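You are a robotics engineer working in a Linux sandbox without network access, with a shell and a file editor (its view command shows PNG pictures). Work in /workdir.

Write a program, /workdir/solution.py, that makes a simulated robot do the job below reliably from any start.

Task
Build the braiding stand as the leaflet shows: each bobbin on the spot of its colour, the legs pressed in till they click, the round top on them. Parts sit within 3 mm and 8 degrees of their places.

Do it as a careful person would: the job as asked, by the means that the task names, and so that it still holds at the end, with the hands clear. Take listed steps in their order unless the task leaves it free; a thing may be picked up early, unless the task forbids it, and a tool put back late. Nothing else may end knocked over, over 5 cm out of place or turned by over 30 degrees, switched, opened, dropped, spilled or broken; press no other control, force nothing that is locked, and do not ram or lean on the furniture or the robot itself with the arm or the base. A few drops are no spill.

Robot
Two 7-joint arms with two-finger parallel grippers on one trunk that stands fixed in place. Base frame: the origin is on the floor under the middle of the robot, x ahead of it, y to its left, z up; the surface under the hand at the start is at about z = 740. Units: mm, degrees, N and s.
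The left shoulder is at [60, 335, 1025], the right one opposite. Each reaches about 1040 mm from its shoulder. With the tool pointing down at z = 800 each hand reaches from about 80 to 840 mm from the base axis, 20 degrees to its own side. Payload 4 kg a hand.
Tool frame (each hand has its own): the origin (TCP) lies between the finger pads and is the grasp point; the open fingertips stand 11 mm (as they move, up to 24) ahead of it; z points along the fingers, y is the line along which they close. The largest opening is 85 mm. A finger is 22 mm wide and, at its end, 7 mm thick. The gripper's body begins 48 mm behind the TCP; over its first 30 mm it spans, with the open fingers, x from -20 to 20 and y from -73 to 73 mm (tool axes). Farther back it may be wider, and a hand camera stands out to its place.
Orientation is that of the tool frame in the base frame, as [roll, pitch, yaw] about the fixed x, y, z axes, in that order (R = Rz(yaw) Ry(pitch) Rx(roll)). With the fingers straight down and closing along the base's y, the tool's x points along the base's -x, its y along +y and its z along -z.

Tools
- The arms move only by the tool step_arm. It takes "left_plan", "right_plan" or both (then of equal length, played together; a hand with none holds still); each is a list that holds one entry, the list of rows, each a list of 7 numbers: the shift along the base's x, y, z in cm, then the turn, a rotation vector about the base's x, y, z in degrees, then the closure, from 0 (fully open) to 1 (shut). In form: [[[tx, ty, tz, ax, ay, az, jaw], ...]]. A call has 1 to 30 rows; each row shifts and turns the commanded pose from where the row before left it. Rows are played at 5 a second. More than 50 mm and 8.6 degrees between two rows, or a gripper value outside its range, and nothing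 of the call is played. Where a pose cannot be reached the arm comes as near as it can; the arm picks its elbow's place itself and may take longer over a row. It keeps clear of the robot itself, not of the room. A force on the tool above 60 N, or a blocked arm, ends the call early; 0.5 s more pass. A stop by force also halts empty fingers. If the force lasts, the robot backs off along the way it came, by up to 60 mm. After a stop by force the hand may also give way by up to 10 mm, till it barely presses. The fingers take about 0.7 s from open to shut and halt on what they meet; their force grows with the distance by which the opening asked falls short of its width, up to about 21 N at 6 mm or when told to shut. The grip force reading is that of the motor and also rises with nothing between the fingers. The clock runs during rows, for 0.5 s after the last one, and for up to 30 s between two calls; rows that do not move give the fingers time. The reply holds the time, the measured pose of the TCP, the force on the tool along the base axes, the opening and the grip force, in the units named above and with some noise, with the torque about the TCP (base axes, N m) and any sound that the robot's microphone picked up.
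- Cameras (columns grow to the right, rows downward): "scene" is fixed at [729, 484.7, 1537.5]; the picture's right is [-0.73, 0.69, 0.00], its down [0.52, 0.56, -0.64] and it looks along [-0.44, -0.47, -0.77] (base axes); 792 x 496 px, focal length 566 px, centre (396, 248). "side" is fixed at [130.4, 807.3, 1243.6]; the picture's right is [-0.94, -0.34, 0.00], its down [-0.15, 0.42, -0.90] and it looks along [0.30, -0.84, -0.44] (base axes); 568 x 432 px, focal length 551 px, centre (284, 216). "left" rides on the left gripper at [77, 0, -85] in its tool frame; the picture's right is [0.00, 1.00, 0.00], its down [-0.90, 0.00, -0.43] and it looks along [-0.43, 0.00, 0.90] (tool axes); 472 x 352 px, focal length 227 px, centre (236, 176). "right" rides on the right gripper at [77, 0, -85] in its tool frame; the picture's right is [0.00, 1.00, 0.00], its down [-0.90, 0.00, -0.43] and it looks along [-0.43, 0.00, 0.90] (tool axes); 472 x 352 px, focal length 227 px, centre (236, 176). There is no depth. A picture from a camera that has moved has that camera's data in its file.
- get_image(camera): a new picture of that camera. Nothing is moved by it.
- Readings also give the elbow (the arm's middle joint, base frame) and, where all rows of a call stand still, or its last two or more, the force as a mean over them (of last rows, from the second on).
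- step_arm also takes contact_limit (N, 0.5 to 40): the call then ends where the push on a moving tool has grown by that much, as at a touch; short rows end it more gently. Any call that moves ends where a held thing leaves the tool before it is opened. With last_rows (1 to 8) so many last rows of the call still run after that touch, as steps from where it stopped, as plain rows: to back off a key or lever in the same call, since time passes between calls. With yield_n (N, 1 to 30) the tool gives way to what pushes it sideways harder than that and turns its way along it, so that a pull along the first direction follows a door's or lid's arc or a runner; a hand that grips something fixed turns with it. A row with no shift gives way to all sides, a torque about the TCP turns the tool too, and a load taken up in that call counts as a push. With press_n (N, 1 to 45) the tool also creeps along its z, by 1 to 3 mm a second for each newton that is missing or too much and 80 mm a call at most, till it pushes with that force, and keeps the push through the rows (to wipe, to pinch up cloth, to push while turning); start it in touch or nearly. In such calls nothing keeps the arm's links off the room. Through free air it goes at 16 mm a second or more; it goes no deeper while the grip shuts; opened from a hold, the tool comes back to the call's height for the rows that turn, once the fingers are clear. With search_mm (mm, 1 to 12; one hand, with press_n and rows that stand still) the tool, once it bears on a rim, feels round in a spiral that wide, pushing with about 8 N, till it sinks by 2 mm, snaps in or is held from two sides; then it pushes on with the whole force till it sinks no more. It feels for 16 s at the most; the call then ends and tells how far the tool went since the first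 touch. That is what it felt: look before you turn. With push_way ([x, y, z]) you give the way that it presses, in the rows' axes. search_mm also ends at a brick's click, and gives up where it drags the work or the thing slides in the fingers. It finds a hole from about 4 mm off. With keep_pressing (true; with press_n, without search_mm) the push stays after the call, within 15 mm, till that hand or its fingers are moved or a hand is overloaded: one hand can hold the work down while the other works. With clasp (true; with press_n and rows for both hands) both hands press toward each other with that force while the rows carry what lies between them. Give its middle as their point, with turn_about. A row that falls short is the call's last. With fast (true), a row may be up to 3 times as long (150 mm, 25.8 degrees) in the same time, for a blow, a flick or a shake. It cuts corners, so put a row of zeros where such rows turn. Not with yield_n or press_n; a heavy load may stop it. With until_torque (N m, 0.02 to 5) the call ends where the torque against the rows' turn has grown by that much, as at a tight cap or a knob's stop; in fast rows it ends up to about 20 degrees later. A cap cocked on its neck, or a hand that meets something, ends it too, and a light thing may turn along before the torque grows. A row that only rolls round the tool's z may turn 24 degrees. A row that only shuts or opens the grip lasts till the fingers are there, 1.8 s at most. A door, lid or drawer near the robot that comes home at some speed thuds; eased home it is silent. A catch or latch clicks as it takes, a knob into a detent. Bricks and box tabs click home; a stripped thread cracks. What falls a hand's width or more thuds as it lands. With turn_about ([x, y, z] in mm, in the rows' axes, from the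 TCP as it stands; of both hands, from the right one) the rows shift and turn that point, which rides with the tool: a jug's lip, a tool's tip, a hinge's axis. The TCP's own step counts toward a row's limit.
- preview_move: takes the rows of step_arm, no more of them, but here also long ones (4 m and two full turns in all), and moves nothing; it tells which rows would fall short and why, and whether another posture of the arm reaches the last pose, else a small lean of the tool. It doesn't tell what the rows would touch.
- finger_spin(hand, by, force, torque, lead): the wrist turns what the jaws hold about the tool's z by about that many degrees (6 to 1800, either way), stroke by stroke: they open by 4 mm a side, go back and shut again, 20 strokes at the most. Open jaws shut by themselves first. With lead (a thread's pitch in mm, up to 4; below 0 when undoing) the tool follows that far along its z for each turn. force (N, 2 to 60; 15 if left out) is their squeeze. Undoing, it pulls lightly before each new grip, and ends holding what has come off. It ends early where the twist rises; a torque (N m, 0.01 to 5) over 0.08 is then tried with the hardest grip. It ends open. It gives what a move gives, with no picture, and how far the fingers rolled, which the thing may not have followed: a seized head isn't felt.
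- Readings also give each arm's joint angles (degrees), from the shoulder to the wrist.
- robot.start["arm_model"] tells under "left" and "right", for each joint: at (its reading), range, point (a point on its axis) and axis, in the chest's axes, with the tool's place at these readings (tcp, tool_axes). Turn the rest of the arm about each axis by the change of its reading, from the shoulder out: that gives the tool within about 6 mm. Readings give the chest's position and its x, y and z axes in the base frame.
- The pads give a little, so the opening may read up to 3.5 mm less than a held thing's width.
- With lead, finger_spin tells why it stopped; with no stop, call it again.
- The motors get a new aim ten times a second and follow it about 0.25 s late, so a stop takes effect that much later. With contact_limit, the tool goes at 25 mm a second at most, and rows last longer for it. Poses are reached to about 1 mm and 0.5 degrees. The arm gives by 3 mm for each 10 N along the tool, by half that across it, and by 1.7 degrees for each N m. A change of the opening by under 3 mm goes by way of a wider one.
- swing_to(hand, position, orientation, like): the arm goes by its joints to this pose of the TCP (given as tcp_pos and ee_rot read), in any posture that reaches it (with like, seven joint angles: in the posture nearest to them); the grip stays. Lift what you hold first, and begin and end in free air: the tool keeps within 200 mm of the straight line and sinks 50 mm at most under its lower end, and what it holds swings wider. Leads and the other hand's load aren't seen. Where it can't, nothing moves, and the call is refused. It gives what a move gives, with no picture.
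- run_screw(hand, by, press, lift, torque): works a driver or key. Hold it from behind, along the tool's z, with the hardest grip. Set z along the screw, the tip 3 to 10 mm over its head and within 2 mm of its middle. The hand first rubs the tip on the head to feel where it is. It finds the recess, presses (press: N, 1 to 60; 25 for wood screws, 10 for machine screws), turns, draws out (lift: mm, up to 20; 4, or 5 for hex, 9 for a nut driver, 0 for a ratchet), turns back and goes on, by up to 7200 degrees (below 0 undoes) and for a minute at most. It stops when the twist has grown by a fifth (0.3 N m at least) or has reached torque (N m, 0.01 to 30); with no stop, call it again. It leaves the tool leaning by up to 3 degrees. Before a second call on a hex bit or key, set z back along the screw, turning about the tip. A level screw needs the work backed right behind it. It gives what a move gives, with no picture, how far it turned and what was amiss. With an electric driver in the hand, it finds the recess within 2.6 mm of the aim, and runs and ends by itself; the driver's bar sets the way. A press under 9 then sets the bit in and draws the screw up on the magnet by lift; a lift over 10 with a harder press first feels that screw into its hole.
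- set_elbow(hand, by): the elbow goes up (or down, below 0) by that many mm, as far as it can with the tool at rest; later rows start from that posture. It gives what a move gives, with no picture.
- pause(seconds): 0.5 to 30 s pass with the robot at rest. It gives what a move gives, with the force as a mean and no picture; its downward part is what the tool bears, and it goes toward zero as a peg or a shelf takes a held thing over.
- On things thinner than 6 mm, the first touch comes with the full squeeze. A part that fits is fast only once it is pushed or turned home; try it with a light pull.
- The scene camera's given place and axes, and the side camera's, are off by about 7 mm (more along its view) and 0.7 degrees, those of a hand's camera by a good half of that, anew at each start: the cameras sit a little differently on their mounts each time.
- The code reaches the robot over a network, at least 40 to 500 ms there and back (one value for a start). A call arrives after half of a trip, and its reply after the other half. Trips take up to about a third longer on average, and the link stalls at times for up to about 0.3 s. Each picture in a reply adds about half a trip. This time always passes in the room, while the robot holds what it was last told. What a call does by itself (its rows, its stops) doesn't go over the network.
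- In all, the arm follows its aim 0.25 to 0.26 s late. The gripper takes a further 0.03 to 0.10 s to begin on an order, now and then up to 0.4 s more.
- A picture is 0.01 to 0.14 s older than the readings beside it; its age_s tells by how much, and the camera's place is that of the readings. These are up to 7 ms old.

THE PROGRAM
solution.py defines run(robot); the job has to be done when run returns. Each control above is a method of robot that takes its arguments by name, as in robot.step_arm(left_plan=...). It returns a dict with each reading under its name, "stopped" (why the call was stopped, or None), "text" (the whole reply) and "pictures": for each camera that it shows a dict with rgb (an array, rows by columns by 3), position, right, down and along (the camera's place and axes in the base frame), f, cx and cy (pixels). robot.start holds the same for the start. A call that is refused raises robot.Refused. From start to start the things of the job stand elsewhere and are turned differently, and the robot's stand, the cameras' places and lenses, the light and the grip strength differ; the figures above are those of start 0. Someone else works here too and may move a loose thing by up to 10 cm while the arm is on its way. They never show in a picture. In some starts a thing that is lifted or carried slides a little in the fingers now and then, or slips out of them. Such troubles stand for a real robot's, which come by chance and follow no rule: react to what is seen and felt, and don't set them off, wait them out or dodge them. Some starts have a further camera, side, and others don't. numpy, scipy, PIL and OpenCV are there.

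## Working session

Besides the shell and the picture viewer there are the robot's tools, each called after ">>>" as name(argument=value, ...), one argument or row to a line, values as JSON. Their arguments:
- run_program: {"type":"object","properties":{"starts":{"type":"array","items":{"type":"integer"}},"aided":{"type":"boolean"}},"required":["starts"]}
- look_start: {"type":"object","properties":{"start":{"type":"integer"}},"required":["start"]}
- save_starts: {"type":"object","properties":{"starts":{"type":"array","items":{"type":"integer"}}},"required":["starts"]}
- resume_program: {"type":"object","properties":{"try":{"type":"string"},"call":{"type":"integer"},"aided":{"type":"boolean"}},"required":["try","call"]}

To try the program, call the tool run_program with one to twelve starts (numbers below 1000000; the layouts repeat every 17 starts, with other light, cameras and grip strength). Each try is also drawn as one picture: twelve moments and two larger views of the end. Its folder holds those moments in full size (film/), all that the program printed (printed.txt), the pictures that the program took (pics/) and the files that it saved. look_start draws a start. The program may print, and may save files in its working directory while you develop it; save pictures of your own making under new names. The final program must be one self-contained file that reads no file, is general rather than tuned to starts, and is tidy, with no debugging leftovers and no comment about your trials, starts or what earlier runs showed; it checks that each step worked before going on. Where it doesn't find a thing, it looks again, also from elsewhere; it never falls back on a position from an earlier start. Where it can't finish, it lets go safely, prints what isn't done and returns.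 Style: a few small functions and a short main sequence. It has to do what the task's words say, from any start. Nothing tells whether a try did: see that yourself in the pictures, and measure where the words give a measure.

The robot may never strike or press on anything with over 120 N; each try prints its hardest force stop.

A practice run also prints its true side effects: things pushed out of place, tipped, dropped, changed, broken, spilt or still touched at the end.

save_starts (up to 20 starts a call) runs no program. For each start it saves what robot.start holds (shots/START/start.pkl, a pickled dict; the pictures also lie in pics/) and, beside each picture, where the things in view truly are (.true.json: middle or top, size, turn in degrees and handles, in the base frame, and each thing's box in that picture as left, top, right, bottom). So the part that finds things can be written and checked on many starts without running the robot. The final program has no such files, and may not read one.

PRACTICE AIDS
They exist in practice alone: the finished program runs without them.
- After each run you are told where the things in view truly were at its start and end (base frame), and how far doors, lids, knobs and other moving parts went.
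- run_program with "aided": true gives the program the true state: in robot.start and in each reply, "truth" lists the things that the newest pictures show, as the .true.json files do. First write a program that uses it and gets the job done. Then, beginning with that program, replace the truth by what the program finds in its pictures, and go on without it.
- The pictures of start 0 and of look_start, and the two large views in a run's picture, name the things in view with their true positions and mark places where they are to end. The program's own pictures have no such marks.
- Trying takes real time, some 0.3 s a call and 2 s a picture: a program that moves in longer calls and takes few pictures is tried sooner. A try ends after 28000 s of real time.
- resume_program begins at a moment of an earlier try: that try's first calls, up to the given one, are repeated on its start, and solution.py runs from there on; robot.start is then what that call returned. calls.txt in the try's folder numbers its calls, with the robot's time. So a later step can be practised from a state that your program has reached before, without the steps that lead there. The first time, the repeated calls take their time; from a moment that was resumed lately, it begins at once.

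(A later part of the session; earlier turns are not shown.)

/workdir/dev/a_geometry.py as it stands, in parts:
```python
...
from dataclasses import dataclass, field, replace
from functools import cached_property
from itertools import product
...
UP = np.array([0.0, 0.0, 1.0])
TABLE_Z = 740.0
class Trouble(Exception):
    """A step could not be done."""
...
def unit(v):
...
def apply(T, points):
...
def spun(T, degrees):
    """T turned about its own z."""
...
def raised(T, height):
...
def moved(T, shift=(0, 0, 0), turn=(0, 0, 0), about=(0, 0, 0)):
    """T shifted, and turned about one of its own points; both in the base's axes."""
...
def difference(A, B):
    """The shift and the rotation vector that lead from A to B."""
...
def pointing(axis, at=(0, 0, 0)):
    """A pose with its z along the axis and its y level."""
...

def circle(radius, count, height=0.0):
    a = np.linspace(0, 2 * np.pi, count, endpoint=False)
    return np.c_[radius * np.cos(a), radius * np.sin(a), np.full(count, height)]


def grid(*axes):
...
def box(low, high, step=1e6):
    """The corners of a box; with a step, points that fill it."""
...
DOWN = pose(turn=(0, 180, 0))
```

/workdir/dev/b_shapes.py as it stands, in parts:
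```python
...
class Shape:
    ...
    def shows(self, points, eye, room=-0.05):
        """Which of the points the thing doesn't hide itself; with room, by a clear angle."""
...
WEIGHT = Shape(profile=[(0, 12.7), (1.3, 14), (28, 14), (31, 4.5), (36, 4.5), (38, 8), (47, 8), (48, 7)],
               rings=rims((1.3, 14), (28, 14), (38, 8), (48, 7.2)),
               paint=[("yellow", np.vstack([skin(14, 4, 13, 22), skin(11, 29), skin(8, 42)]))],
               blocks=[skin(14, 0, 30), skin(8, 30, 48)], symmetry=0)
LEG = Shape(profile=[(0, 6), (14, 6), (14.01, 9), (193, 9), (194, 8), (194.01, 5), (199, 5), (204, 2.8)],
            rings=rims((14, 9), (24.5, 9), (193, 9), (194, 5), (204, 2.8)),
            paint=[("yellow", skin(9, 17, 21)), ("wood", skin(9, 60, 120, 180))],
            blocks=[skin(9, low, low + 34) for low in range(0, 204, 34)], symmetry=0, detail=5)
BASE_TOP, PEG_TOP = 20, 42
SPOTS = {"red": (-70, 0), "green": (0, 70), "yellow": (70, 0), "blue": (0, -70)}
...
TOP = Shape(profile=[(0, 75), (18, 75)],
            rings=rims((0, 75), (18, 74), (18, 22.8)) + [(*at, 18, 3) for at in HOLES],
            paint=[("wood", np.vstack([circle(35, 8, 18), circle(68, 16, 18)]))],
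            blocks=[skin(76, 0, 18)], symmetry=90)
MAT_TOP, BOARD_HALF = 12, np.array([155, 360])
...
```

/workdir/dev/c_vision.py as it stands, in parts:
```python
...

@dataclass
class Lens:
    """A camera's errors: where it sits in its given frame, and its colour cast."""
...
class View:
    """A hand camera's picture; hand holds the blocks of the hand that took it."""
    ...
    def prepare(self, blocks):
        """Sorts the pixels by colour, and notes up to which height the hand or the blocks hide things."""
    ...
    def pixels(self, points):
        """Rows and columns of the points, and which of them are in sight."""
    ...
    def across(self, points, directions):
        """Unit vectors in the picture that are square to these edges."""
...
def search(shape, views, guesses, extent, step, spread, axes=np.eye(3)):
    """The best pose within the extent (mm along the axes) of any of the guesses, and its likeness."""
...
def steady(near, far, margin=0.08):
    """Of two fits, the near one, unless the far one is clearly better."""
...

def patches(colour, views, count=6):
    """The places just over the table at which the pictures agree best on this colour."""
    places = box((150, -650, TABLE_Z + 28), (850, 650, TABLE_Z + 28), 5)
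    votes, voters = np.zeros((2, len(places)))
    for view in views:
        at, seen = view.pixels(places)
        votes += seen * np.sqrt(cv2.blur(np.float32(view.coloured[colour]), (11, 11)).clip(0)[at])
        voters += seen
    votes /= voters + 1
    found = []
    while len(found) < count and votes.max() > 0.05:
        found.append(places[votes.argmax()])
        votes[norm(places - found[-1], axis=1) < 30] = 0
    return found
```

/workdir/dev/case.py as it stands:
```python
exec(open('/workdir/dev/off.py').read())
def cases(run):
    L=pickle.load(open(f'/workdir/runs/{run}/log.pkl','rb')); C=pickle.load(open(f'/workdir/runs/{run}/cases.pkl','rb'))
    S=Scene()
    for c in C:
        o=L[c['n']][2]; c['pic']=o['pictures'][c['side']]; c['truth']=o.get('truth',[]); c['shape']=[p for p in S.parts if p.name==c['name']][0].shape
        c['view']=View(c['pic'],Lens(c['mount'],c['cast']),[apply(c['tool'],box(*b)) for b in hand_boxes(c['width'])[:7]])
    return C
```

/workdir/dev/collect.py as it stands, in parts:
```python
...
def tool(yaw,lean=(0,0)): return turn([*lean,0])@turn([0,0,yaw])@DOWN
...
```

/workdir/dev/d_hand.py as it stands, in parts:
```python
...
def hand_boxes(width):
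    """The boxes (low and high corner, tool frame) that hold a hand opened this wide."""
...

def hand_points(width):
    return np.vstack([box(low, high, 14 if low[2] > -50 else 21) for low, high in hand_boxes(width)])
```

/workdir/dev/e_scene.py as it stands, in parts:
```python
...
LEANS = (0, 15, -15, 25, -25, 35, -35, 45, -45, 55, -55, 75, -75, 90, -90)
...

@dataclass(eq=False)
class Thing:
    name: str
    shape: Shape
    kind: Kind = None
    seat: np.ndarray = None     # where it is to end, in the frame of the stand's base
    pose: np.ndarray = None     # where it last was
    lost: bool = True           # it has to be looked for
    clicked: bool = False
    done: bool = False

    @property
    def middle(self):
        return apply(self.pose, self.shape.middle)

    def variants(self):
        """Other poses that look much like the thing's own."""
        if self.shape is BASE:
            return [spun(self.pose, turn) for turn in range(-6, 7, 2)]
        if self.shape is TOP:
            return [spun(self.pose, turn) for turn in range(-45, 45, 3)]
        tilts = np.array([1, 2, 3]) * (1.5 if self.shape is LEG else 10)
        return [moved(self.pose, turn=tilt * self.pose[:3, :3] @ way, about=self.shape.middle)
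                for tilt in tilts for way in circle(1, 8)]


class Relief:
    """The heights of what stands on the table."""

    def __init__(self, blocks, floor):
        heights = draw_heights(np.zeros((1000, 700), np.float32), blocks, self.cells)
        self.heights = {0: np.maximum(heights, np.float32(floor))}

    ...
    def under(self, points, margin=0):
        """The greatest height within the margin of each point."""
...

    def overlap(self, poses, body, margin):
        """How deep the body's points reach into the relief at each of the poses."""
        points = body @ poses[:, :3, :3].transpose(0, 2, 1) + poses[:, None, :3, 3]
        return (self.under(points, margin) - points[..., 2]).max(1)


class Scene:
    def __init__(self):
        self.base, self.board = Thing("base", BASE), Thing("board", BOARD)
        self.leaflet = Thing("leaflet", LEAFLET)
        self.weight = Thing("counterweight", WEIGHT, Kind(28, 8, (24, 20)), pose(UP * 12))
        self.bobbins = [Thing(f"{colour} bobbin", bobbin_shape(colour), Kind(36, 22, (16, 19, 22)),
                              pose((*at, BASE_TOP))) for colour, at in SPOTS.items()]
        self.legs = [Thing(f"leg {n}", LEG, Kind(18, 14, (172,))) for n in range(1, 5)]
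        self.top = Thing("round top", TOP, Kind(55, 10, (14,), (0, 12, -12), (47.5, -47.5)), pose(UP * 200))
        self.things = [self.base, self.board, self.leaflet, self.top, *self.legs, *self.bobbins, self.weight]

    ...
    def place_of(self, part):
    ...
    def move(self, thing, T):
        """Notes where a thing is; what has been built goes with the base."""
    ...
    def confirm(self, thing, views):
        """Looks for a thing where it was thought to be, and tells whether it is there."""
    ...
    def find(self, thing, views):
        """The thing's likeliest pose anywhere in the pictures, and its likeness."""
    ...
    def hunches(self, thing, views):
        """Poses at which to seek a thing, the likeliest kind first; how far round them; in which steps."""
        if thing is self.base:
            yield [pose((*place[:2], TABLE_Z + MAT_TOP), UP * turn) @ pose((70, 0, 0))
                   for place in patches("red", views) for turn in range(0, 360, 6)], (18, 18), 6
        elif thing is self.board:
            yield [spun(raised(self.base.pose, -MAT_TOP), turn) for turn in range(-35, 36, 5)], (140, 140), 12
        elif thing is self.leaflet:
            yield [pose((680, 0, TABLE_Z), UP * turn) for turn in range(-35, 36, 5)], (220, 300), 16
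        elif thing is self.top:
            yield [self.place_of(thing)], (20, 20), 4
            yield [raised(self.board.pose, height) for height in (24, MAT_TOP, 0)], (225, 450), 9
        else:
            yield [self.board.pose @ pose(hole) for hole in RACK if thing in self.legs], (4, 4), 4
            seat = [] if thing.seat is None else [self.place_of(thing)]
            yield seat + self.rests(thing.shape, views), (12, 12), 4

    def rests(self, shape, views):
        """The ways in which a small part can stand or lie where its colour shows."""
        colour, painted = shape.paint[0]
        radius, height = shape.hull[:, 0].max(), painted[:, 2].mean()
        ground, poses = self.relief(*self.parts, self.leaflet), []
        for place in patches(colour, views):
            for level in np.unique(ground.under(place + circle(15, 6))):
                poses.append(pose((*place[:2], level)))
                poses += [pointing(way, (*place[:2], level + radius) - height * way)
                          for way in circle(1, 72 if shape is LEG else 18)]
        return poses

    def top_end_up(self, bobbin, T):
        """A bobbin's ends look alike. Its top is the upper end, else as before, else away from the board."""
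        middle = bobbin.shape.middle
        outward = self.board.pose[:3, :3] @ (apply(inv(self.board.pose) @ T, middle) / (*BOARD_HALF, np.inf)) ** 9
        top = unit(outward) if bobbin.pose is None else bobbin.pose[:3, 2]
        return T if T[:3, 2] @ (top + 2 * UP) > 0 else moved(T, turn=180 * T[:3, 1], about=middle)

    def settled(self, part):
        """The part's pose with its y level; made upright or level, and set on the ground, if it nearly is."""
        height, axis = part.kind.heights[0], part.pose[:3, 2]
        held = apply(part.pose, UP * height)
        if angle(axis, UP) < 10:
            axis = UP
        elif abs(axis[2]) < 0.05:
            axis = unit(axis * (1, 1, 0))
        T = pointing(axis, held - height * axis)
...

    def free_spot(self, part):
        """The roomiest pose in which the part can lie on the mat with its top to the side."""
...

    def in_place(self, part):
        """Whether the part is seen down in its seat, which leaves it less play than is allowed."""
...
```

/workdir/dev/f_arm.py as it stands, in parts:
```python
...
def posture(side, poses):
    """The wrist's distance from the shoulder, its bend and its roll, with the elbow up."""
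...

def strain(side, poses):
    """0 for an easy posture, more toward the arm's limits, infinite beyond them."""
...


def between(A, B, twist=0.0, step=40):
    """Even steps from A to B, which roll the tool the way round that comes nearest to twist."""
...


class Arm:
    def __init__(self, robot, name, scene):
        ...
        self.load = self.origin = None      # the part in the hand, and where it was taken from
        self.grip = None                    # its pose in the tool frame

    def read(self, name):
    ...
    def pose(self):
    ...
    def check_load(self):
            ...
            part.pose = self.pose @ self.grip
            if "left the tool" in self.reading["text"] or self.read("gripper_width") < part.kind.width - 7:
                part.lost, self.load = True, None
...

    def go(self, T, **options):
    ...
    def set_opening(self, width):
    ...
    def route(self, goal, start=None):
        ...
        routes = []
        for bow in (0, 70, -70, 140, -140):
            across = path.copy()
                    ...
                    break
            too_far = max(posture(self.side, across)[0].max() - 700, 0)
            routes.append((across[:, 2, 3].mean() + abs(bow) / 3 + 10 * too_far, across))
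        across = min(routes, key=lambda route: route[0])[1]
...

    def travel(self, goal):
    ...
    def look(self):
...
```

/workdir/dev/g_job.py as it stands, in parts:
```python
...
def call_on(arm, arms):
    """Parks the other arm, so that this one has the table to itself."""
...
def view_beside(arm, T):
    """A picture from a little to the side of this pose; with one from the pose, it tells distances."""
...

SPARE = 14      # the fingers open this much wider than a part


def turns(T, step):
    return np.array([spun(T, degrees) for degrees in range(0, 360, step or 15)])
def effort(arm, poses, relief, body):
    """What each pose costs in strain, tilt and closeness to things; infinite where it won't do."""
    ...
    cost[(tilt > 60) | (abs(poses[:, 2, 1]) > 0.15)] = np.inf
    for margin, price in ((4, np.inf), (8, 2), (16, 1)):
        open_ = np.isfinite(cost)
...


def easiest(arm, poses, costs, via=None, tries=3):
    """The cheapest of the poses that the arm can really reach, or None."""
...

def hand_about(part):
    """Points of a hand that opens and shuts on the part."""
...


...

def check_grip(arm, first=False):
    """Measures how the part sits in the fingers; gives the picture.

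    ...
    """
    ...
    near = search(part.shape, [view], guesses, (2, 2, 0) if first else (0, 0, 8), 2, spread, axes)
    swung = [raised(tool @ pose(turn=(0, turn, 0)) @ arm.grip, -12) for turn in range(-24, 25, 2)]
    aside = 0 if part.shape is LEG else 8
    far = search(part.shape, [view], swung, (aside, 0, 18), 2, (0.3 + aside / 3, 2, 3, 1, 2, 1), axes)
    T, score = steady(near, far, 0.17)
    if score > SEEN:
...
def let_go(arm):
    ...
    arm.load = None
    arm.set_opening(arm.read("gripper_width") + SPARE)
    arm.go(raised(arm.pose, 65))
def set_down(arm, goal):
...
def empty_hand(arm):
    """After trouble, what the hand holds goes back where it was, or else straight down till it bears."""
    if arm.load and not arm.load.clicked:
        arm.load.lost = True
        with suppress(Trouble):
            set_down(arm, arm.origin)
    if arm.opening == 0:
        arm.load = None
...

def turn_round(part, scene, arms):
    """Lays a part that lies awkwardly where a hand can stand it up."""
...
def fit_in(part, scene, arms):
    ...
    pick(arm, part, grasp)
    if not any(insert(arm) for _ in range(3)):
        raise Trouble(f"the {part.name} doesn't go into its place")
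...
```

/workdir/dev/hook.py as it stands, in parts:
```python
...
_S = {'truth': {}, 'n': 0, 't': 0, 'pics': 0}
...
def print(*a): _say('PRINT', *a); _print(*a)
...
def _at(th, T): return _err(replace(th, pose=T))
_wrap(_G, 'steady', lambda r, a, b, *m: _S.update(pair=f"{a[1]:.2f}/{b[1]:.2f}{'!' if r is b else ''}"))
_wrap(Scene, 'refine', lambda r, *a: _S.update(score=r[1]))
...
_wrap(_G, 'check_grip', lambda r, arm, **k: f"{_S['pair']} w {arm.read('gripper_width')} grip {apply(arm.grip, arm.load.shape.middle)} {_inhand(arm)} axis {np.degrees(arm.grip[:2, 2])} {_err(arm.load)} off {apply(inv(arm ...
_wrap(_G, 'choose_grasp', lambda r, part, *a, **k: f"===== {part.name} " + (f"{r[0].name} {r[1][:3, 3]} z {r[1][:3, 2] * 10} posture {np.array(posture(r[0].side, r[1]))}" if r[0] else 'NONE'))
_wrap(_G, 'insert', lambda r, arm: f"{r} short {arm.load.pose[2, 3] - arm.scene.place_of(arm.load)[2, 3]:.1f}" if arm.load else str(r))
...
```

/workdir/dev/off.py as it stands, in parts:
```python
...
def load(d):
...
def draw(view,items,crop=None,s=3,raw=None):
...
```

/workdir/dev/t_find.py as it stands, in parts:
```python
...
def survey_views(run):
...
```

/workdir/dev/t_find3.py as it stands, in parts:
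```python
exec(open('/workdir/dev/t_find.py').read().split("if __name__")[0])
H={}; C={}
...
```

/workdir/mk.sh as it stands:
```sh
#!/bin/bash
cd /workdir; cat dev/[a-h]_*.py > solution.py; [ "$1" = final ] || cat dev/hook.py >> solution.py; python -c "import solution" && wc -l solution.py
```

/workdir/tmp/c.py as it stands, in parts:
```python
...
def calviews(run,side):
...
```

```bash
cd /workdir && cat > tmp/t1.py <<'E'
exec(open('/workdir/dev/case.py').read())
np.set_printoptions(precision=1)
for run in sorted(glob.glob('/workdir/runs/015*'))+sorted(glob.glob('/workdir/runs/014*'))[:4]:
    run=run.split('/')[-1]
    for c in cases(run):
        if c['shape'] is not TOP or c['first']: continue
        v=c['view']; v.prepare(c['blocks']); tool=c['tool']
        t=[t for t in c['truth'] if 'top' in t['name']][0]
        axes=np.transpose([np.cross(tool[:3,1],UP),tool[:3,1],UP])
        T0=tool@c['prior']; out=[]
        for sp in [(0.5,0.7,3,0.5,0.3,2),(0.5,0.7,3,3,0.3,2),(0.5,0.7,3,3,2,2)]:
            T,s=search(TOP,[v],[spun(T0,a) for a in (-3,0,3)],(0,0,8),2,sp,axes)
            out.append(f"{s:.2f} {axes.T@difference(pose(),pose(turn=np.cross(UP,T[:3,2])*57.3))[1]} e{axes.T@(apply(T,TOP.middle)-t['centre'])}")
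        print(run[4:],c['n'],t['tilt'],' | '.join(out),flush=True)
E
python tmp/t1.py
```

```text
start18 402 0 0.48 [-0.4 -0.2  0. ] e[-1.   1.  -1.6] | 0.47 [-1.  -0.2  0. ] e[-0.9  1.3 -1.3] | 0.51 [-0.1  0.9  0. ] e[-1.   1.6  1.5]
start18 406 0 0.69 [0.1 0.2 0. ] e[0.9 1.5 0.3] | 0.69 [0.1 0.2 0. ] e[0.9 1.5 0.4] | 0.69 [0.1 0.2 0. ] e[0.9 1.5 0.3]
start20 382 1 0.61 [-0.3 -0.   0. ] e[-0.5 -0.  -1.9] | 0.60 [-1.2  0.   0. ] e[-0.4 -0.1 -2.4] | 0.62 [0. 1. 0.] e[-0.6 -0.1 -0.7]
start20 387 0 0.65 [-0.2  0.5  0. ] e[-0.5 -0.4 -1.7] | 0.69 [-0.8  0.4  0. ] e[-0.6 -0.5 -1.1] | 0.69 [-0.1  1.1  0. ] e[-0.6 -0.4 -1.7]
start20 389 1 0.66 [-0.3  0.   0. ] e[-0.6  0.5 -1.3] | 0.65 [-0.3  0.   0. ] e[-0.6  0.5 -1.3] | 0.68 [-0.2  0.6  0. ] e[-0.7  0.5 -1.1]
start23 332 0 0.70 [-0.   0.2  0. ] e[-0.2 -1.   0.7] | 0.70 [0.  0.2 0. ] e[-0.2 -1.   0.7] | 0.70 [ 0.  -0.1  0. ] e[-0.2 -1.   0.7]
start23 336 1 0.66 [0.2 0.1 0. ] e[-0.8 -1.5 -2.2] | 0.69 [-0.3  0.1  0. ] e[-0.9 -1.5 -1.5] | 0.68 [0.1 0.5 0. ] e[-0.8 -1.5 -2. ]
start25 441 0 0.63 [-0.1  0.1  0. ] e[-0.2 -1.3 -3.2] | 0.64 [-0.   0.1  0. ] e[-0.2 -1.3 -3.2] | 0.64 [-0.1  0.2  0. ] e[-0.2 -1.3 -3.1]
start25 445 0 0.64 [-0.   0.1  0. ] e[ 0.  -1.2 -2.2] | 0.71 [0.8 0.1 0. ] e[-0.1 -1.  -1.2] | 0.66 [0.3 0.4 0. ] e[-0.1 -1.1 -2.3]
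start26 379 0 0.57 [-0.1 -0.   0. ] e[ 1.2 -1.4  0.2] | 0.58 [-0.1 -0.   0. ] e[ 1.2 -1.4  0.2] | 0.60 [-0.2 -0.6  0. ] e[ 1.4 -1.5  0.2]
start26 383 0 0.68 [ 0.1 -0.   0. ] e[ 0.7 -1.3  0.8] | 0.68 [ 0.1 -0.   0. ] e[ 0.7 -1.3  0.8] | 0.68 [ 0.1 -0.2  0. ] e[ 0.8 -1.3  0.8]
start33 348 4 0.52 [-0.1  0.2  0. ] e[ 0.5  0.6 -1.6] | 0.55 [-0.7  0.2  0. ] e[ 0.6  0.7 -1.4] | 0.61 [0.9 1.9 0. ] e[ 0.3  0.9 -2.6]
start33 353 3 0.55 [-0.3 -0.   0. ] e[ 1.   1.3 -1.7] | 0.58 [0.9 0.  0. ] e[ 0.9  1.  -2.5] | 0.65 [0.7 1.7 0. ] e[ 0.8  1.5 -2.4]
start33 355 4 0.56 [0. 0. 0.] e[ 1.3  1.3 -1.6] | 0.58 [-0.5  0.   0. ] e[ 1.4  1.3 -1.3] | 0.63 [1.1 1.6 0. ] e[ 1.3  1.2 -2.1]
start10 321 1 0.48 [-0.5  0.5  0. ] e[-1.3 -0.2 -1.5] | 0.51 [-1.1  0.5  0. ] e[-1.2 -0.2 -1.5] | 0.52 [-1.9 -0.9  0. ] e[-1.4  0.1 -2.6]
start10 324 2 0.72 [-0.1  0.2  0. ] e[-1.9 -1.3 -0.4] | 0.68 [-0.5  0.1  0. ] e[-1.9 -1.3 -0.6] | 0.66 [-0.9 -0.8  0. ] e[-1.8 -1.5 -0.5]
start10 326 2 0.71 [-0.2  0.1  0. ] e[-1.7 -1.4 -0.6] | 0.68 [-0.6  0.1  0. ] e[-1.7 -1.5 -0.8] | 0.67 [-0.9 -0.8  0. ] e[-1.5 -1.7 -0.6]
start10 328 2 0.69 [-0.4  0.1  0. ] e[-1.6 -2.4 -0.1] | 0.67 [-0.8  0.1  0. ] e[-1.6 -2.4 -0.3] | 0.65 [-1.  -0.8  0. ] e[-1.5 -2.6  0. ]
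start11 308 0 0.64 [0.2 0.  0. ] e[-1.1  0.8 -2.4] | 0.65 [0.4 0.  0. ] e[-1.2  0.7 -2.4] | 0.65 [ 0.4 -0.1  0. ] e[-1.2  0.7 -2.4]
start11 311 0 0.67 [-0.1  0.1  0. ] e[-0.9  1.2 -0. ] | 0.69 [0.3 0.1 0. ] e[-0.8  1.4 -0.3] | 0.68 [ 0.4 -0.3  0. ] e[-0.8  1.3 -0.5]
start13 366 1 0.51 [-0.1  0.   0. ] e[ 0.5  0.2 -2.4] | 0.55 [-0. -0.  0.] e[ 0.4  0.4 -2.5] | 0.58 [-0.1 -1.2  0. ] e[ 0.3  0.3 -2.9]
start13 369 1 0.53 [-0.1 -0.3  0. ] e[ 0.   1.1 -2.2] | 0.53 [-0.4 -0.3  0. ] e[ 0.   1.2 -2.3] | 0.50 [-0.3 -0.7  0. ] e[ 0.1  1.1 -2.4]
```

```bash
cd /workdir && mkdir -p old/v15 && cp dev/[a-h]_*.py dev/hook.py old/v15/ && python - <<'E'
import re
def sub(f,a,b,n=1):
    s=open(f).read(); assert s.count(a)>=1,(f,a); assert n==0 or s.count(a)==n,(f,a,s.count(a)); open(f,'w').write(s.replace(a,b))
c='dev/c_vision.py'
s=open(c).read(); i=s.index('def patches')
open(c,'w').write(s[:i]+'''def patches(colour, views, heights, count=7):
    """The places, at these heights over the table, at which the pictures agree best on this colour."""
    places = grid(range(150, 851, 5), range(-650, 651, 5), np.add(TABLE_Z, heights))
    votes, voters = np.zeros((2, len(places)))
    for view in views:
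        at, seen = view.pixels(places)
        votes += seen * np.sqrt(cv2.blur(np.float32(view.coloured[colour]), (11, 11)).clip(0)[at])
        voters += seen
    votes /= voters + 1
    found = []
    while len(found) < count and votes.max() > 0.05:
        found.append(places[votes.argmax()])
        votes[norm((places - found[-1]) * (1, 1, 0.3), axis=1) < 30] = 0
    return found
''')
e='dev/e_scene.py'
s=open(e).read(); i=s.index('@dataclass\nclass Kind'); j=s.index('@dataclass(eq=False)\nclass Thing')
s=s[:i]+'''@dataclass(eq=False)
class Grasp:
    """A way to hold a part."""
    pose: np.ndarray        # of the tool, in the part's frame
    width: float            # between the pads
    opening: float          # of the fingers as they come and go
    cost: float


def grasps(width, heights, leans=LEANS, offsets=(0,), rolls=(0,)):
    """Grasps at these heights on a part's axis; the tool leans to the axis, or rolls to take the part's ends."""
    return [Grasp(pose((0, offset, height), (roll, lean, 0)) @ DOWN @ pose(UP * -depth), width, width + spare,
                  depth / 4 + abs(height - heights[0]) / 6 + (abs(lean) + abs(roll)) / 10 - spare / 2)
            for height, lean, offset, roll, depth, spare in product(heights, leans, offsets, rolls, (10, 16, 24), (14, 8))
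            if depth < 24 or lean > 30]


@dataclass
class Kind:
    """How a part is handled."""
    entry: float            # how far it goes into or onto its place
    held: float             # the height at which it is mostly held
    grasps: list


WEIGHT_KIND = Kind(8, 24, grasps(28, (24, 20)) + grasps(48, [24], [0], rolls=(90, -90)))
BOBBIN_KIND = Kind(22, 16, grasps(36, (16, 19, 22, 28)) + grasps(38, [19], [0], rolls=(90, -90)))
LEG_KIND = Kind(14, 172, grasps(18, [172]) + grasps(18, (100, 75, 125, 50, 150), (90, -90)))
TOP_KIND = Kind(10, 14, grasps(55, [14], (0, 12, -12), (47.5, -47.5)))


'''+s[j:]
open(e,'w').write(s)
sub(e,'Kind(28, 8, (24, 20))','WEIGHT_KIND')
sub(e,'''Kind(36, 22, (16, 19, 22)),
                              pose((*at, BASE_TOP))) for colour, at in SPOTS.items()]''','''BOBBIN_KIND, pose((*at, BASE_TOP)))
                        for colour, at in SPOTS.items()]''')
sub(e,'Kind(18, 14, (172,))','LEG_KIND')
sub(e,'Kind(55, 10, (14,), (0, 12, -12), (47.5, -47.5))','TOP_KIND')
sub(e,'patches("red", views)','patches("red", views, [28])')
sub(e,'part.kind.heights[0]','part.kind.held')
sub(e,'''            yield seat + self.rests(thing.shape, views), (12, 12), 4
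''','''            yield seat + self.rests(thing, views), (12, 12), 4
''')
s=open(e).read(); i=s.index('    def rests'); j=s.index('    def top_end_up')
s=s[:i]+'''    def rests(self, part, views):
        """The ways in which a small part can stand, lie or lean where its colour shows."""
        colour, painted = part.shape.paint[0]
        (radius, _, length), height = part.shape.hull.max(0), painted[:, 2].mean()
        ground, poses = self.relief(*self.parts, self.leaflet), []
        props = self.relief(part, self.top, self.leaflet, *self.legs)
        for place in patches(colour, views, (18, 30, 45, 60, 75)):
            levels = np.unique(ground.under(place + circle(15, 6)))
            poses += [pose((*place[:2], level)) for level in levels]
            for way in circle(1, 72 if part.shape is LEG else 18):
                along = np.linspace(0, length, 40) - height
                lines = {(0, level) for level in levels} | {props.bridge(place, way, along)}
                for slope, level in lines:
                    axis = unit(way + slope * UP)
                    poses.append(pointing(axis, (*place[:2], level + radius * np.hypot(1, slope)) - height * axis))
        return poses

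'''+s[j:]
i=s.index('    def free_spot'); j=s.index('    def in_place')
s=s[:i]+'''    def free_spots(self, part):
        """The roomiest poses on the mat in which the part can stand, and lie with its top to the side."""
        relief, hull, best = self.relief(part), part.shape.hull, []
        for upright in {TOP: [], LEG: [False]}.get(part.shape, [True, False]):
            spots = []
            for x, y in grid(range(-120, 121, 15), range(-320, 321, 20)):
                T = pointing(UP if upright else (0, 1 if y > 0 else -1, 0))
                T = moved(T, (x, y, 0) - apply(T, part.shape.middle))
                if (abs(apply(T, hull)[:, :2]) < BOARD_HALF - 12).all():
                    T = self.board.pose @ raised(T, MAT_TOP - apply(T, hull)[:, 2].min())
                    room = sum(relief.overlap(T[None], hull, margin)[0] < 3 for margin in (10, 20, 30, 50, 80))
                    spots.append((room - norm(apply(T, part.shape.middle) - part.middle) / 500, T))
            best.append(max(spots, key=lambda spot: spot[0])[1])
        return best

'''+s[j:]
s=s.replace('''    def overlap(self, poses''','''    def bridge(self, place, way, along):
        """The slope, and the height at the place, of a rod that comes to rest over these distances from it."""
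        slopes = np.linspace(-0.7, 0.7, 41).round(3)
        levels = (self.under(place + along[:, None] * way, 2) - slopes[:, None] * along).max(1)
        lowest = np.argmin(levels + slopes * along.mean())
        return slopes[lowest], levels[lowest]

    def overlap(self, poses''')
open(e,'w').write(s)

f='dev/f_arm.py'
s=open(f).read(); i=s.index('def strain'); j=s.index('def between')
s=s[:i]+'''def range_used(side, poses):
    """For each limit of the arm: 0 in an easy posture, 1 at the limit."""
    reach, bend, roll = posture(side, poses)
    return np.array([(reach - 640) / 80, (360 - reach) / 90, (bend - 95) / 17, (50 - bend) / 32,
                     (abs(roll) - 110) / 45]).clip(0)


def strain(side, poses):
    used = range_used(side, poses)
    return np.where(used.max(0) < 1, 2 * (used ** 2).sum(0), np.inf)


'''+s[j:]
open(f,'w').write(s)
sub(f,'''            too_far = max(posture(self.side, across)[0].max() - 700, 0)
            routes.append((across[:, 2, 3].mean() + abs(bow) / 3 + 10 * too_far, across))''','''            excess = norm((range_used(self.side, across).max(1) - 0.8).clip(0))
            routes.append((across[:, 2, 3].mean() + abs(bow) / 3 + 800 * excess, across))''')
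sub(f,'(0, 70, -70, 140, -140)','(0, 70, -70, 140, -140, 210, -210)')
sub(f,'''        self.grip = None                    # its pose in the tool frame''','''        self.grasp = self.grip = None       # how it is held, and its pose in the tool frame''')
sub(f,'part.kind.width - 7','self.grasp.width - 7')

g='dev/g_job.py'
sub(g,'''SPARE = 14      # the fingers open this much wider than a part


''','')
sub(g,'((4, np.inf), (8, 2), (16, 1))','((2, np.inf), (4, 4), (8, 2), (16, 1))')
s=open(g).read(); i=s.index('def hand_about'); j=s.index('def check_grip')
s=s[:i]+'''def hand_about(grasp):
    """Points of a hand that opens and shuts for this grasp."""
    return np.vstack([hand_points(grasp.opening), hand_points(grasp.width)])


def choose_grasp(part, goal, arms):
    """An arm, a grasp and the pose for it, with which the part can be brought to the goal; else None."""
    scene, plans = arms[0].scene, []
    relief, places = scene.relief(part), [turns(T, 0) for T in (scene.settled(part), goal)]
    for arm, grasp in product(arms, part.kind.grasps):
        ends, body = [place @ grasp.pose for place in places], hand_about(grasp)
        costs = [effort(arm, poses, relief, body) for poses in ends]
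        plans.append((grasp.cost + costs[0].min() + costs[1].min(), arm, grasp, ends, costs))
    tried = set()
    for cost, arm, grasp, ends, costs in sorted(plans, key=lambda plan: plan[0]):
        attitude = arm, grasp.pose[:3, :3].tobytes(), grasp.pose[1, 3] > 1
        if np.isfinite(cost) and attitude not in tried and len(tried) < 8:
            tried.add(attitude)
            call_on(arm, arms)
            start = easiest(arm, ends[0], costs[0])
            if start is not None and easiest(arm, ends[1], costs[1], via=start) is not None:
                return arm, grasp, start


# ---------------------------------------------------------------- handling a part

def aim(arm, part, planned):
    """Measures the part anew from two close places, and gives the pose for the grasp, set right by that."""
    scene = arm.scene
    grip = inv(scene.settled(part)) @ planned
    views = [view_beside(arm, raised(planned, 70))]
    arm.travel(raised(planned, 55))
    if not scene.confirm(part, [*views, arm.look()]):
        raise Trouble(f"the {part.name} isn't where it was")
    T = scene.settled(part) @ grip
    if norm(difference(planned, T)[1]) > 12 or scene.relief(part).overlap(T[None], hand_about(arm.grasp), 0) > 1:
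        raise Trouble(f"the {part.name} needs another grasp")
    return T


def pick(part, arm, grasp, planned):
    arm.grasp = grasp
    arm.set_opening(grasp.opening)
    T = aim(arm, part, planned)
    arm.go(raised(T, 40))
    if arm.go(T, contact_limit=4):
        arm.go(raised(arm.pose, 1))
    part.lost = True
    if norm(difference(arm.pose, T)[0]) > 6:
        raise Trouble(f"the hand doesn't get to the {part.name}")
    arm.set_opening(0)
    if abs(arm.read("gripper_width") - grasp.width) > 5.5:
        raise Trouble(f"the fingers didn't close on the {part.name}")
    arm.origin = part.pose if part.shape is TOP else arm.scene.settled(part)
    arm.load, arm.grip = part, inv(arm.pose) @ arm.origin
    arm.scene.move(part, arm.origin)
    if part.shape is not LEG:
        check_grip(arm, first=True)
    arm.go(raised(arm.pose, 45))


'''+s[j:]
open(g,'w').write(s)
sub(g,'''    swung = [raised''','''    sight = unit(part.middle - view.eye)
    nudged = search(part.shape, [view], [part.pose], (4, 2, 0), 2, (1.5, 1.5, 0.3, 0.5, 0.5, 0.5),
                    np.transpose([np.cross(tool[:3, 1], sight), tool[:3, 1], sight]))
    swung = [raised''')
sub(g,'steady(near, far, 0.17)','steady(steady(near, nudged, 0.12), far, 0.17)')
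sub(g,'hand_about(part)','hand_about(arm.grasp)')
sub(g,'''    arm.set_opening(arm.read("gripper_width") + SPARE)''','''    arm.set_opening(arm.grasp.opening)''')
sub(g,'''    """After trouble, what the hand holds goes back where it was, or else straight down till it bears."""
    if arm.load and not arm.load.clicked:
        arm.load.lost = True
        with suppress(Trouble):
            set_down(arm, arm.origin)
''','''    """After trouble, what the hand holds goes back or onto the mat, or else straight down till it bears."""
    if arm.load and not arm.load.clicked:
        arm.load.lost = True
        for goal in sorted([arm.origin, *arm.scene.free_spots(arm.load)], key=lambda T: not upright(T)):
            with suppress(Trouble):
                if arm.load:
                    set_down(arm, goal)
''')
s=open(g).read(); i=s.index('def turn_round'); j=s.index('    if not any(insert')
s=s[:i]+'''def rearrange(part, scene, arms):
    """Brings a part that is in an awkward place to where it is easier to take."""
    for spot in scene.free_spots(part):
        plan = (upright(spot) or not upright(part.pose)) and choose_grasp(part, spot, arms)
        if plan:
            pick(part, *plan)
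            return set_down(plan[0], spot)
    part.lost = True
    raise Trouble(f"no hand can bring the {part.name} to its place")


def fit_in(part, scene, arms):
    """One go at taking a part and putting it in its seat."""
    plan = choose_grasp(part, scene.place_of(part), arms)
    if not plan:
        rearrange(part, scene, arms)
        raise Trouble(f"the {part.name} had to be moved first")
    arm = plan[0]
    pick(part, *plan)
'''+s[j:]
open(g,'w').write(s)
sub('dev/a_geometry.py','''def circle(''','''def upright(T):
    return T[2, 2] > 0.9


def circle(''')
sub(e,'for upright in {TOP','for standing in {TOP'); sub(e,'UP if upright else','UP if standing else')
sub('dev/d_hand.py','def hand_points','@cache\ndef hand_points')
sub('dev/a_geometry.py','import cached_property','import cache, cached_property')
h='dev/hook.py'
sub(h,'''f"{r[0].name} {r[1][:3, 3]} z {r[1][:3, 2] * 10} posture {np.array(posture(r[0].side, r[1]))}" if r[0] else''','''f"{r[0].name} w{r[1].width}/{r[1].opening} in part {r[1].pose[:3, 3]} {r[1].pose[:3, 2] * 10} at {r[2][:3, 3]} z {r[2][:3, 2] * 10} posture {np.array(posture(r[0].side, r[2]))}" if r else''')
sub(h,'''_S.update(pair=f"{a[1]:.2f}/{b[1]:.2f}{'!' if r is b else ''}"))''','''_S.update(pair=(_S['pair'] + ' ' if m == (0.17,) else '') + f"{a[1]:.2f}/{b[1]:.2f}{'!' if r is b else ''}"))''')
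E
./mk.sh; cat dev/t_find.py
```

```text
1314 solution.py
exec(open('/workdir/tmp/c.py').read().split("if __name__")[0])
class A: pass
def survey_views(run):
    S=Scene();V=[];arms={}
    for side in ('right','left'):
        a=A();a.scene=S;a.lens=Lens();P=calviews(run,side)[:8];arms[side]=a
        vs=[View(p,a.lens,[apply(T,box(*b)) for b in hand_boxes(w)[:7]]) for n,p,T,w,t in P]
        T,sc=max((S.find(S.base,[v]) for v in vs[:4]),key=lambda p:p[1])
        ok=tune(a,vs[4:],T);V+=vs
        if not ok: print('TUNE FAILED')
    truth=[t for side in arms for q in calviews(run,side)[:8] for t in q[4]]
    return S,V,truth
if __name__=='__main__':
  for run in sys.argv[1:]:
    S,V,truth=survey_views(run);out=[]
    for th in S.things[1:]:
        T,sc=S.find(th,V);S.move(th,T);key=th.name.split()[0]
        tt=[t for t in truth if key in t['name']]
        if th.kind and tt:
            t=min(tt,key=lambda t:norm(th.middle-t['centre']));out.append(f"{key[:5]} {sc:.2f} e{norm(th.middle-t['centre']):.0f} t{abs(angle(T[:3,2],UP)-t['tilt']):.0f}")
        else: out.append(f"{key[:5]} {sc:.2f}")
    print(run,'|'.join(out),flush=True)
```

```bash
cd /workdir && cat > tmp/f24.py <<'E'
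exec(open('/workdir/dev/t_find.py').read().split("if __name__=='__main__':\n  for run in sys.argv[1:]:\n    S,V")[0])
run='015_start24'
S,V,truth=survey_views(run)
for th in S.things[1:]:
    t=time.time();T,sc=S.find(th,V);S.move(th,T);print(th.name,round(sc,2),th.middle,round(time.time()-t))
lens={ 'right':V[0].lens,'left':V[8].lens}
P=sorted([(q[0],s,q) for s in lens for q in calviews(run,s) if 79<q[0]<=130],key=lambda a:a[0])
W=[View(q[1],lens[s],[apply(q[2],box(*b)) for b in hand_boxes(q[3])[:7]]) for n,s,q in P]
S.weight.lost=True
for k in (4,8,12,16):
    t=time.time();T,sc=S.find(S.weight,W[:k]);print(k,sc,apply(T,WEIGHT.middle),T[:3,2],time.time()-t)
E
(python tmp/f24.py > tmp/o1.txt 2>&1 &) ; python dev/t_find.py 015_start20 015_start25 014_start5 015_start31; cat tmp/o1.txt
```

```text
015_start20 board 0.63|leafl 0.79|round 0.78 e3 t0|leg 0.71 e1 t0|leg 0.69 e1 t0|leg 0.69 e1 t0|leg 0.71 e0 t0|red 0.59 e1 t1|green 0.21 e140 t81|yello 0.59 e1 t1|blue 0.51 e0 t1|count 0.59 e1 t1
015_start25 board 0.63|leafl 0.77|round 0.80 e2 t1|leg 0.76 e1 t0|leg 0.72 e1 t0|leg 0.72 e1 t0|leg 0.72 e1 t0|red 0.66 e2 t2|green 0.69 e2 t3|yello 0.67 e1 t2|blue 0.51 e1 t1|count 0.58 e1 t0
014_start5 board 0.63|leafl 0.80|round 0.76 e2 t1|leg 0.75 e2 t1|leg 0.74 e2 t1|leg 0.73 e2 t1|leg 0.69 e2 t1|red 0.64 e3 t4|green 0.67 e2 t4|yello 0.73 e2 t1|blue 0.51 e2 t10|count 0.59 e1 t1
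015_start31 board 0.60|leafl 0.69|round 0.79 e2 t1|leg 0.71 e1 t0|leg 0.70 e1 t0|leg 0.70 e1 t0|leg 0.70 e1 t0|red 0.61 e3 t2|green 0.62 e2 t1|yello 0.49 e384 t4|blue 0.48 e1 t4|count 0.66 e1 t1
board 0.6 [387.16 -45.33 755.63] 2
leaflet 0.75 [589.22   2.67 876.19] 2
round top 0.76 [ 456.37 -290.04  772.24] 5
leg 1 0.75 [479.16 155.06 861.09] 2
leg 2 0.74 [409.3  154.99 861.11] 2
leg 3 0.74 [478.9  215.24 860.76] 2
leg 4 0.74 [408.94 214.86 861.37] 3
red bobbin 0.68 [ 379.91 -398.9   773.35] 10
green bobbin 0.73 [ 333.33 -186.45  772.13] 9
yellow bobbin 0.69 [439.21 300.29 772.85] 11
blue bobbin 0.66 [324.25 281.9  771.41] 9
counterweight 0.57 [ 268.08 -141.96  775.79] 5
4 0.6942996515213069 [355.58 -87.37 796.53] [-0.01 -0.    1.  ] 2.4911389350891113
8 0.6683971562623582 [355.37 -87.23 797.08] [-0. -0.  1.] 3.798050880432129
12 0.6628571000634437 [355.31 -87.09 797.17] [-0.01 -0.    1.  ] 6.1431403160095215
16 0.611360656083147 [355.14 -87.05 797.25] [-0. -0.  1.] 6.573862791061401
```

```bash
cd /workdir && grep "find" runs/015_start20/trace.txt | head -16 | cut -c1-140; grep "find" runs/015_start31/trace.txt | head -14| cut -c1-140; cat > tmp/f31.py <<'E'
exec(open('/workdir/dev/t_find.py').read().split("if __name__=='__main__':\n  for run in sys.argv[1:]:\n    S,V")[0])
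run,name=sys.argv[1:3]
S,V,truth=survey_views(run)
for th in S.things[1:]:
    if name in th.name: break
    T,sc=S.find(th,V);S.move(th,T)
S.prepare(V,th)
print([t['centre'] for t in truth if name in t['name']][0])
print(np.array(patches(th.shape.paint[0][0],V,(18,30,45,60,75),10)).tolist()); print(np.array(patches(th.shape.paint[0][0],V,[28],10)).tolist())
T,sc=S.find(th,V);print(sc,apply(T,th.shape.middle),T[:3,2])
t=[t['centre'] for t in truth if name in t['name']][0]
ims=[draw(v,[(th.shape,T)],crop=30,s=4) for v in V]+[draw(v,[(th.shape,pose(np.array(t)-(0,0,19)))],crop=30,s=4) for v in V]
cv2.imwrite(f'/workdir/tmp/{name}.png',np.vstack([np.hstack(ims[i:i+8]) for i in range(0,32,8)]))
E
(python tmp/f31.py 015_start20 green > tmp/o1.txt 2>&1 &) ; python tmp/f31.py 015_start31 yellow; cat tmp/o1.txt
```

```text
[43 79s p16] find board 0.63 at [387.5 -94.9 754.3] tilt 0.2/0 err [-2.5  0.1 -1.7] (3s)
[43 79s p16] find leaflet 0.79 at [ 605.4 -100.2  875.7] tilt 0.0/0 err [-92.6   6.8   2.7] 
[43 79s p16] find round top 0.78 at [ 456.  -340.6  770.2] tilt 0.5/0 err [ 1.  -0.6 -2.8] (7s)
[43 79s p16] find leg 1 0.71 at [410.7 104.9 860.3] tilt 0.1/0 err [ 0.7 -0.1  0.3] (3s)
[43 79s p16] find leg 2 0.69 at [410.3 164.8 860.9] tilt 0.1/0 err [ 0.3 -0.2  0.9] 
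[43 79s p16] find leg 3 0.69 at [480.1 104.5 860.9] tilt 0.2/0 err [ 0.1 -0.5  0.9] 
[43 79s p16] find leg 4 0.71 at [480.  165.1 860.1] tilt 0.2/0 err [-0.   0.1  0.1] 
[43 79s p16] find red bobbin 0.59 at [ 270.3 -501.2  757.5] tilt 91.3/90 err [ 1.3 -0.2 -0.5] (5s)
[43 79s p16] find green bobbin 0.59 at [271.3 -35.6 771.2] tilt 1.3/0 err [0.3 0.4 0.2] (5s)
[43 79s p16] find yellow bobbin 0.59 at [251.9  99.8 771.2] tilt 1.1/0 err [0.9 0.8 0.2] (6s)
[43 79s p16] find blue bobbin 0.61 at [ 266.9 -116.4  770.8] tilt 4.0/0 err [-0.1 -0.4 -0.2] (6s)
[43 79s p16] find counterweight 0.59 at [ 312.7 -405.4  775.1] tilt 0.8/0 err [ 0.7 -0.4 -0.9] (5s)
[143 260s p41] find red bobbin 0.64 at [ 264.  -530.1  758.8] tilt 7.2/180 err [ 3.  -2.1 -0.2] 
[38 66s p16] find board 0.60 at [437.6  55.1 754.9] tilt 0.1/0 err [-2.4  0.1 -1.1] 
[38 66s p16] find leaflet 0.69 at [673.3 -14.9 874.2] tilt 0.0/0 err [-86.7 -15.9   1.2] 
[38 66s p16] find round top 0.79 at [ 506.3 -190.   771.8] tilt 0.7/0 err [ 1.3 -0.  -1.2] (4s)
[38 66s p16] find leg 1 0.71 at [460.2 255.5 860.6] tilt 0.3/0 err [0.2 0.5 0.6] 
[38 66s p16] find leg 2 0.70 at [459.4 315.4 861.2] tilt 0.4/0 err [-0.6  0.4  1.2] 
[38 66s p16] find leg 3 0.70 at [529.9 255.5 860.5] tilt 0.1/0 err [-0.1  0.5  0.5] 
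[38 66s p16] find leg 4 0.70 at [529.8 315.7 860. ] tilt 0.4/0 err [-0.2  0.7  0. ] 
[38 66s p16] find red bobbin 0.59 at [ 327.6 -327.6  761.2] tilt 2.0/0 err [1.6 0.4 2.2] (6s)
[38 66s p16] find green bobbin 0.62 at [ 430.3 -342.   759.2] tilt 89.3/90 err [1.3 0.  1.2] (5s)
[38 66s p16] find yellow bobbin 0.73 at [319.7 -37.3 773.4] tilt 0.7/0 err [ 0.7 -0.3  2.4] (7s)
[38 66s p16] find blue bobbin 0.49 at [578.8 388.6 771.3] tilt 6.4/0 err [-1.2  1.6  0.3] (5s)
[38 66s p16] find counterweight 0.66 at [ 289.1 -217.4  776.6] tilt 0.7/0 err [ 1.1 -0.4  0.6] (5s)
[180 356s p52] find green bobbin 0.63 at [488.2  77.8 789.6] tilt 89.8/90 err [ 0.2 -0.2 -0.4] 
[188 374s p56] find green bobbin 0.66 at [488.   77.6 789.3] tilt 88.9/90 err [ 0.  -0.4 -0.7] 
[319.0, -37.0, 771.0]
[[530.0, 45.0, 770.0], [290.0, -225.0, 770.0], [505.0, 60.0, 800.0], [530.0, 75.0, 770.0], [710.0, -130.0, 815.0], [680.0, 15.0, 800.0], [295.0, -195.0, 785.0], [510.0, 240.0, 800.0], [450.0, 295.0, 800.0], [315.0, -35.0, 758.0]]
[[285.0, -225.0, 768.0], [285.0, -195.0, 768.0], [320.0, -40.0, 768.0], [470.0, 310.0, 768.0], [520.0, 265.0, 768.0], [470.0, 250.0, 768.0], [540.0, 310.0, 768.0], [560.0, 60.0, 768.0], [435.0, -225.0, 768.0], [525.0, 235.0, 768.0]]
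0.48598443429633575 [698.18  25.59 764.86] [0.06 0.02 1.  ]
[271.0, -36.0, 771.0]
[[410.0, -35.0, 770.0], [410.0, -5.0, 770.0], [385.0, -25.0, 815.0], [840.0, 650.0, 815.0], [810.0, 650.0, 815.0], [440.0, -20.0, 770.0], [315.0, -400.0, 770.0], [390.0, -55.0, 815.0], [625.0, -180.0, 800.0], [280.0, -40.0, 758.0]]
[[410.0, -35.0, 768.0], [410.0, -5.0, 768.0], [440.0, -25.0, 768.0], [315.0, -400.0, 768.0], [280.0, -40.0, 768.0], [380.0, -25.0, 768.0]]
0.21358660626503492 [410.57 -25.09 761.58] [0.99 0.02 0.16]
```

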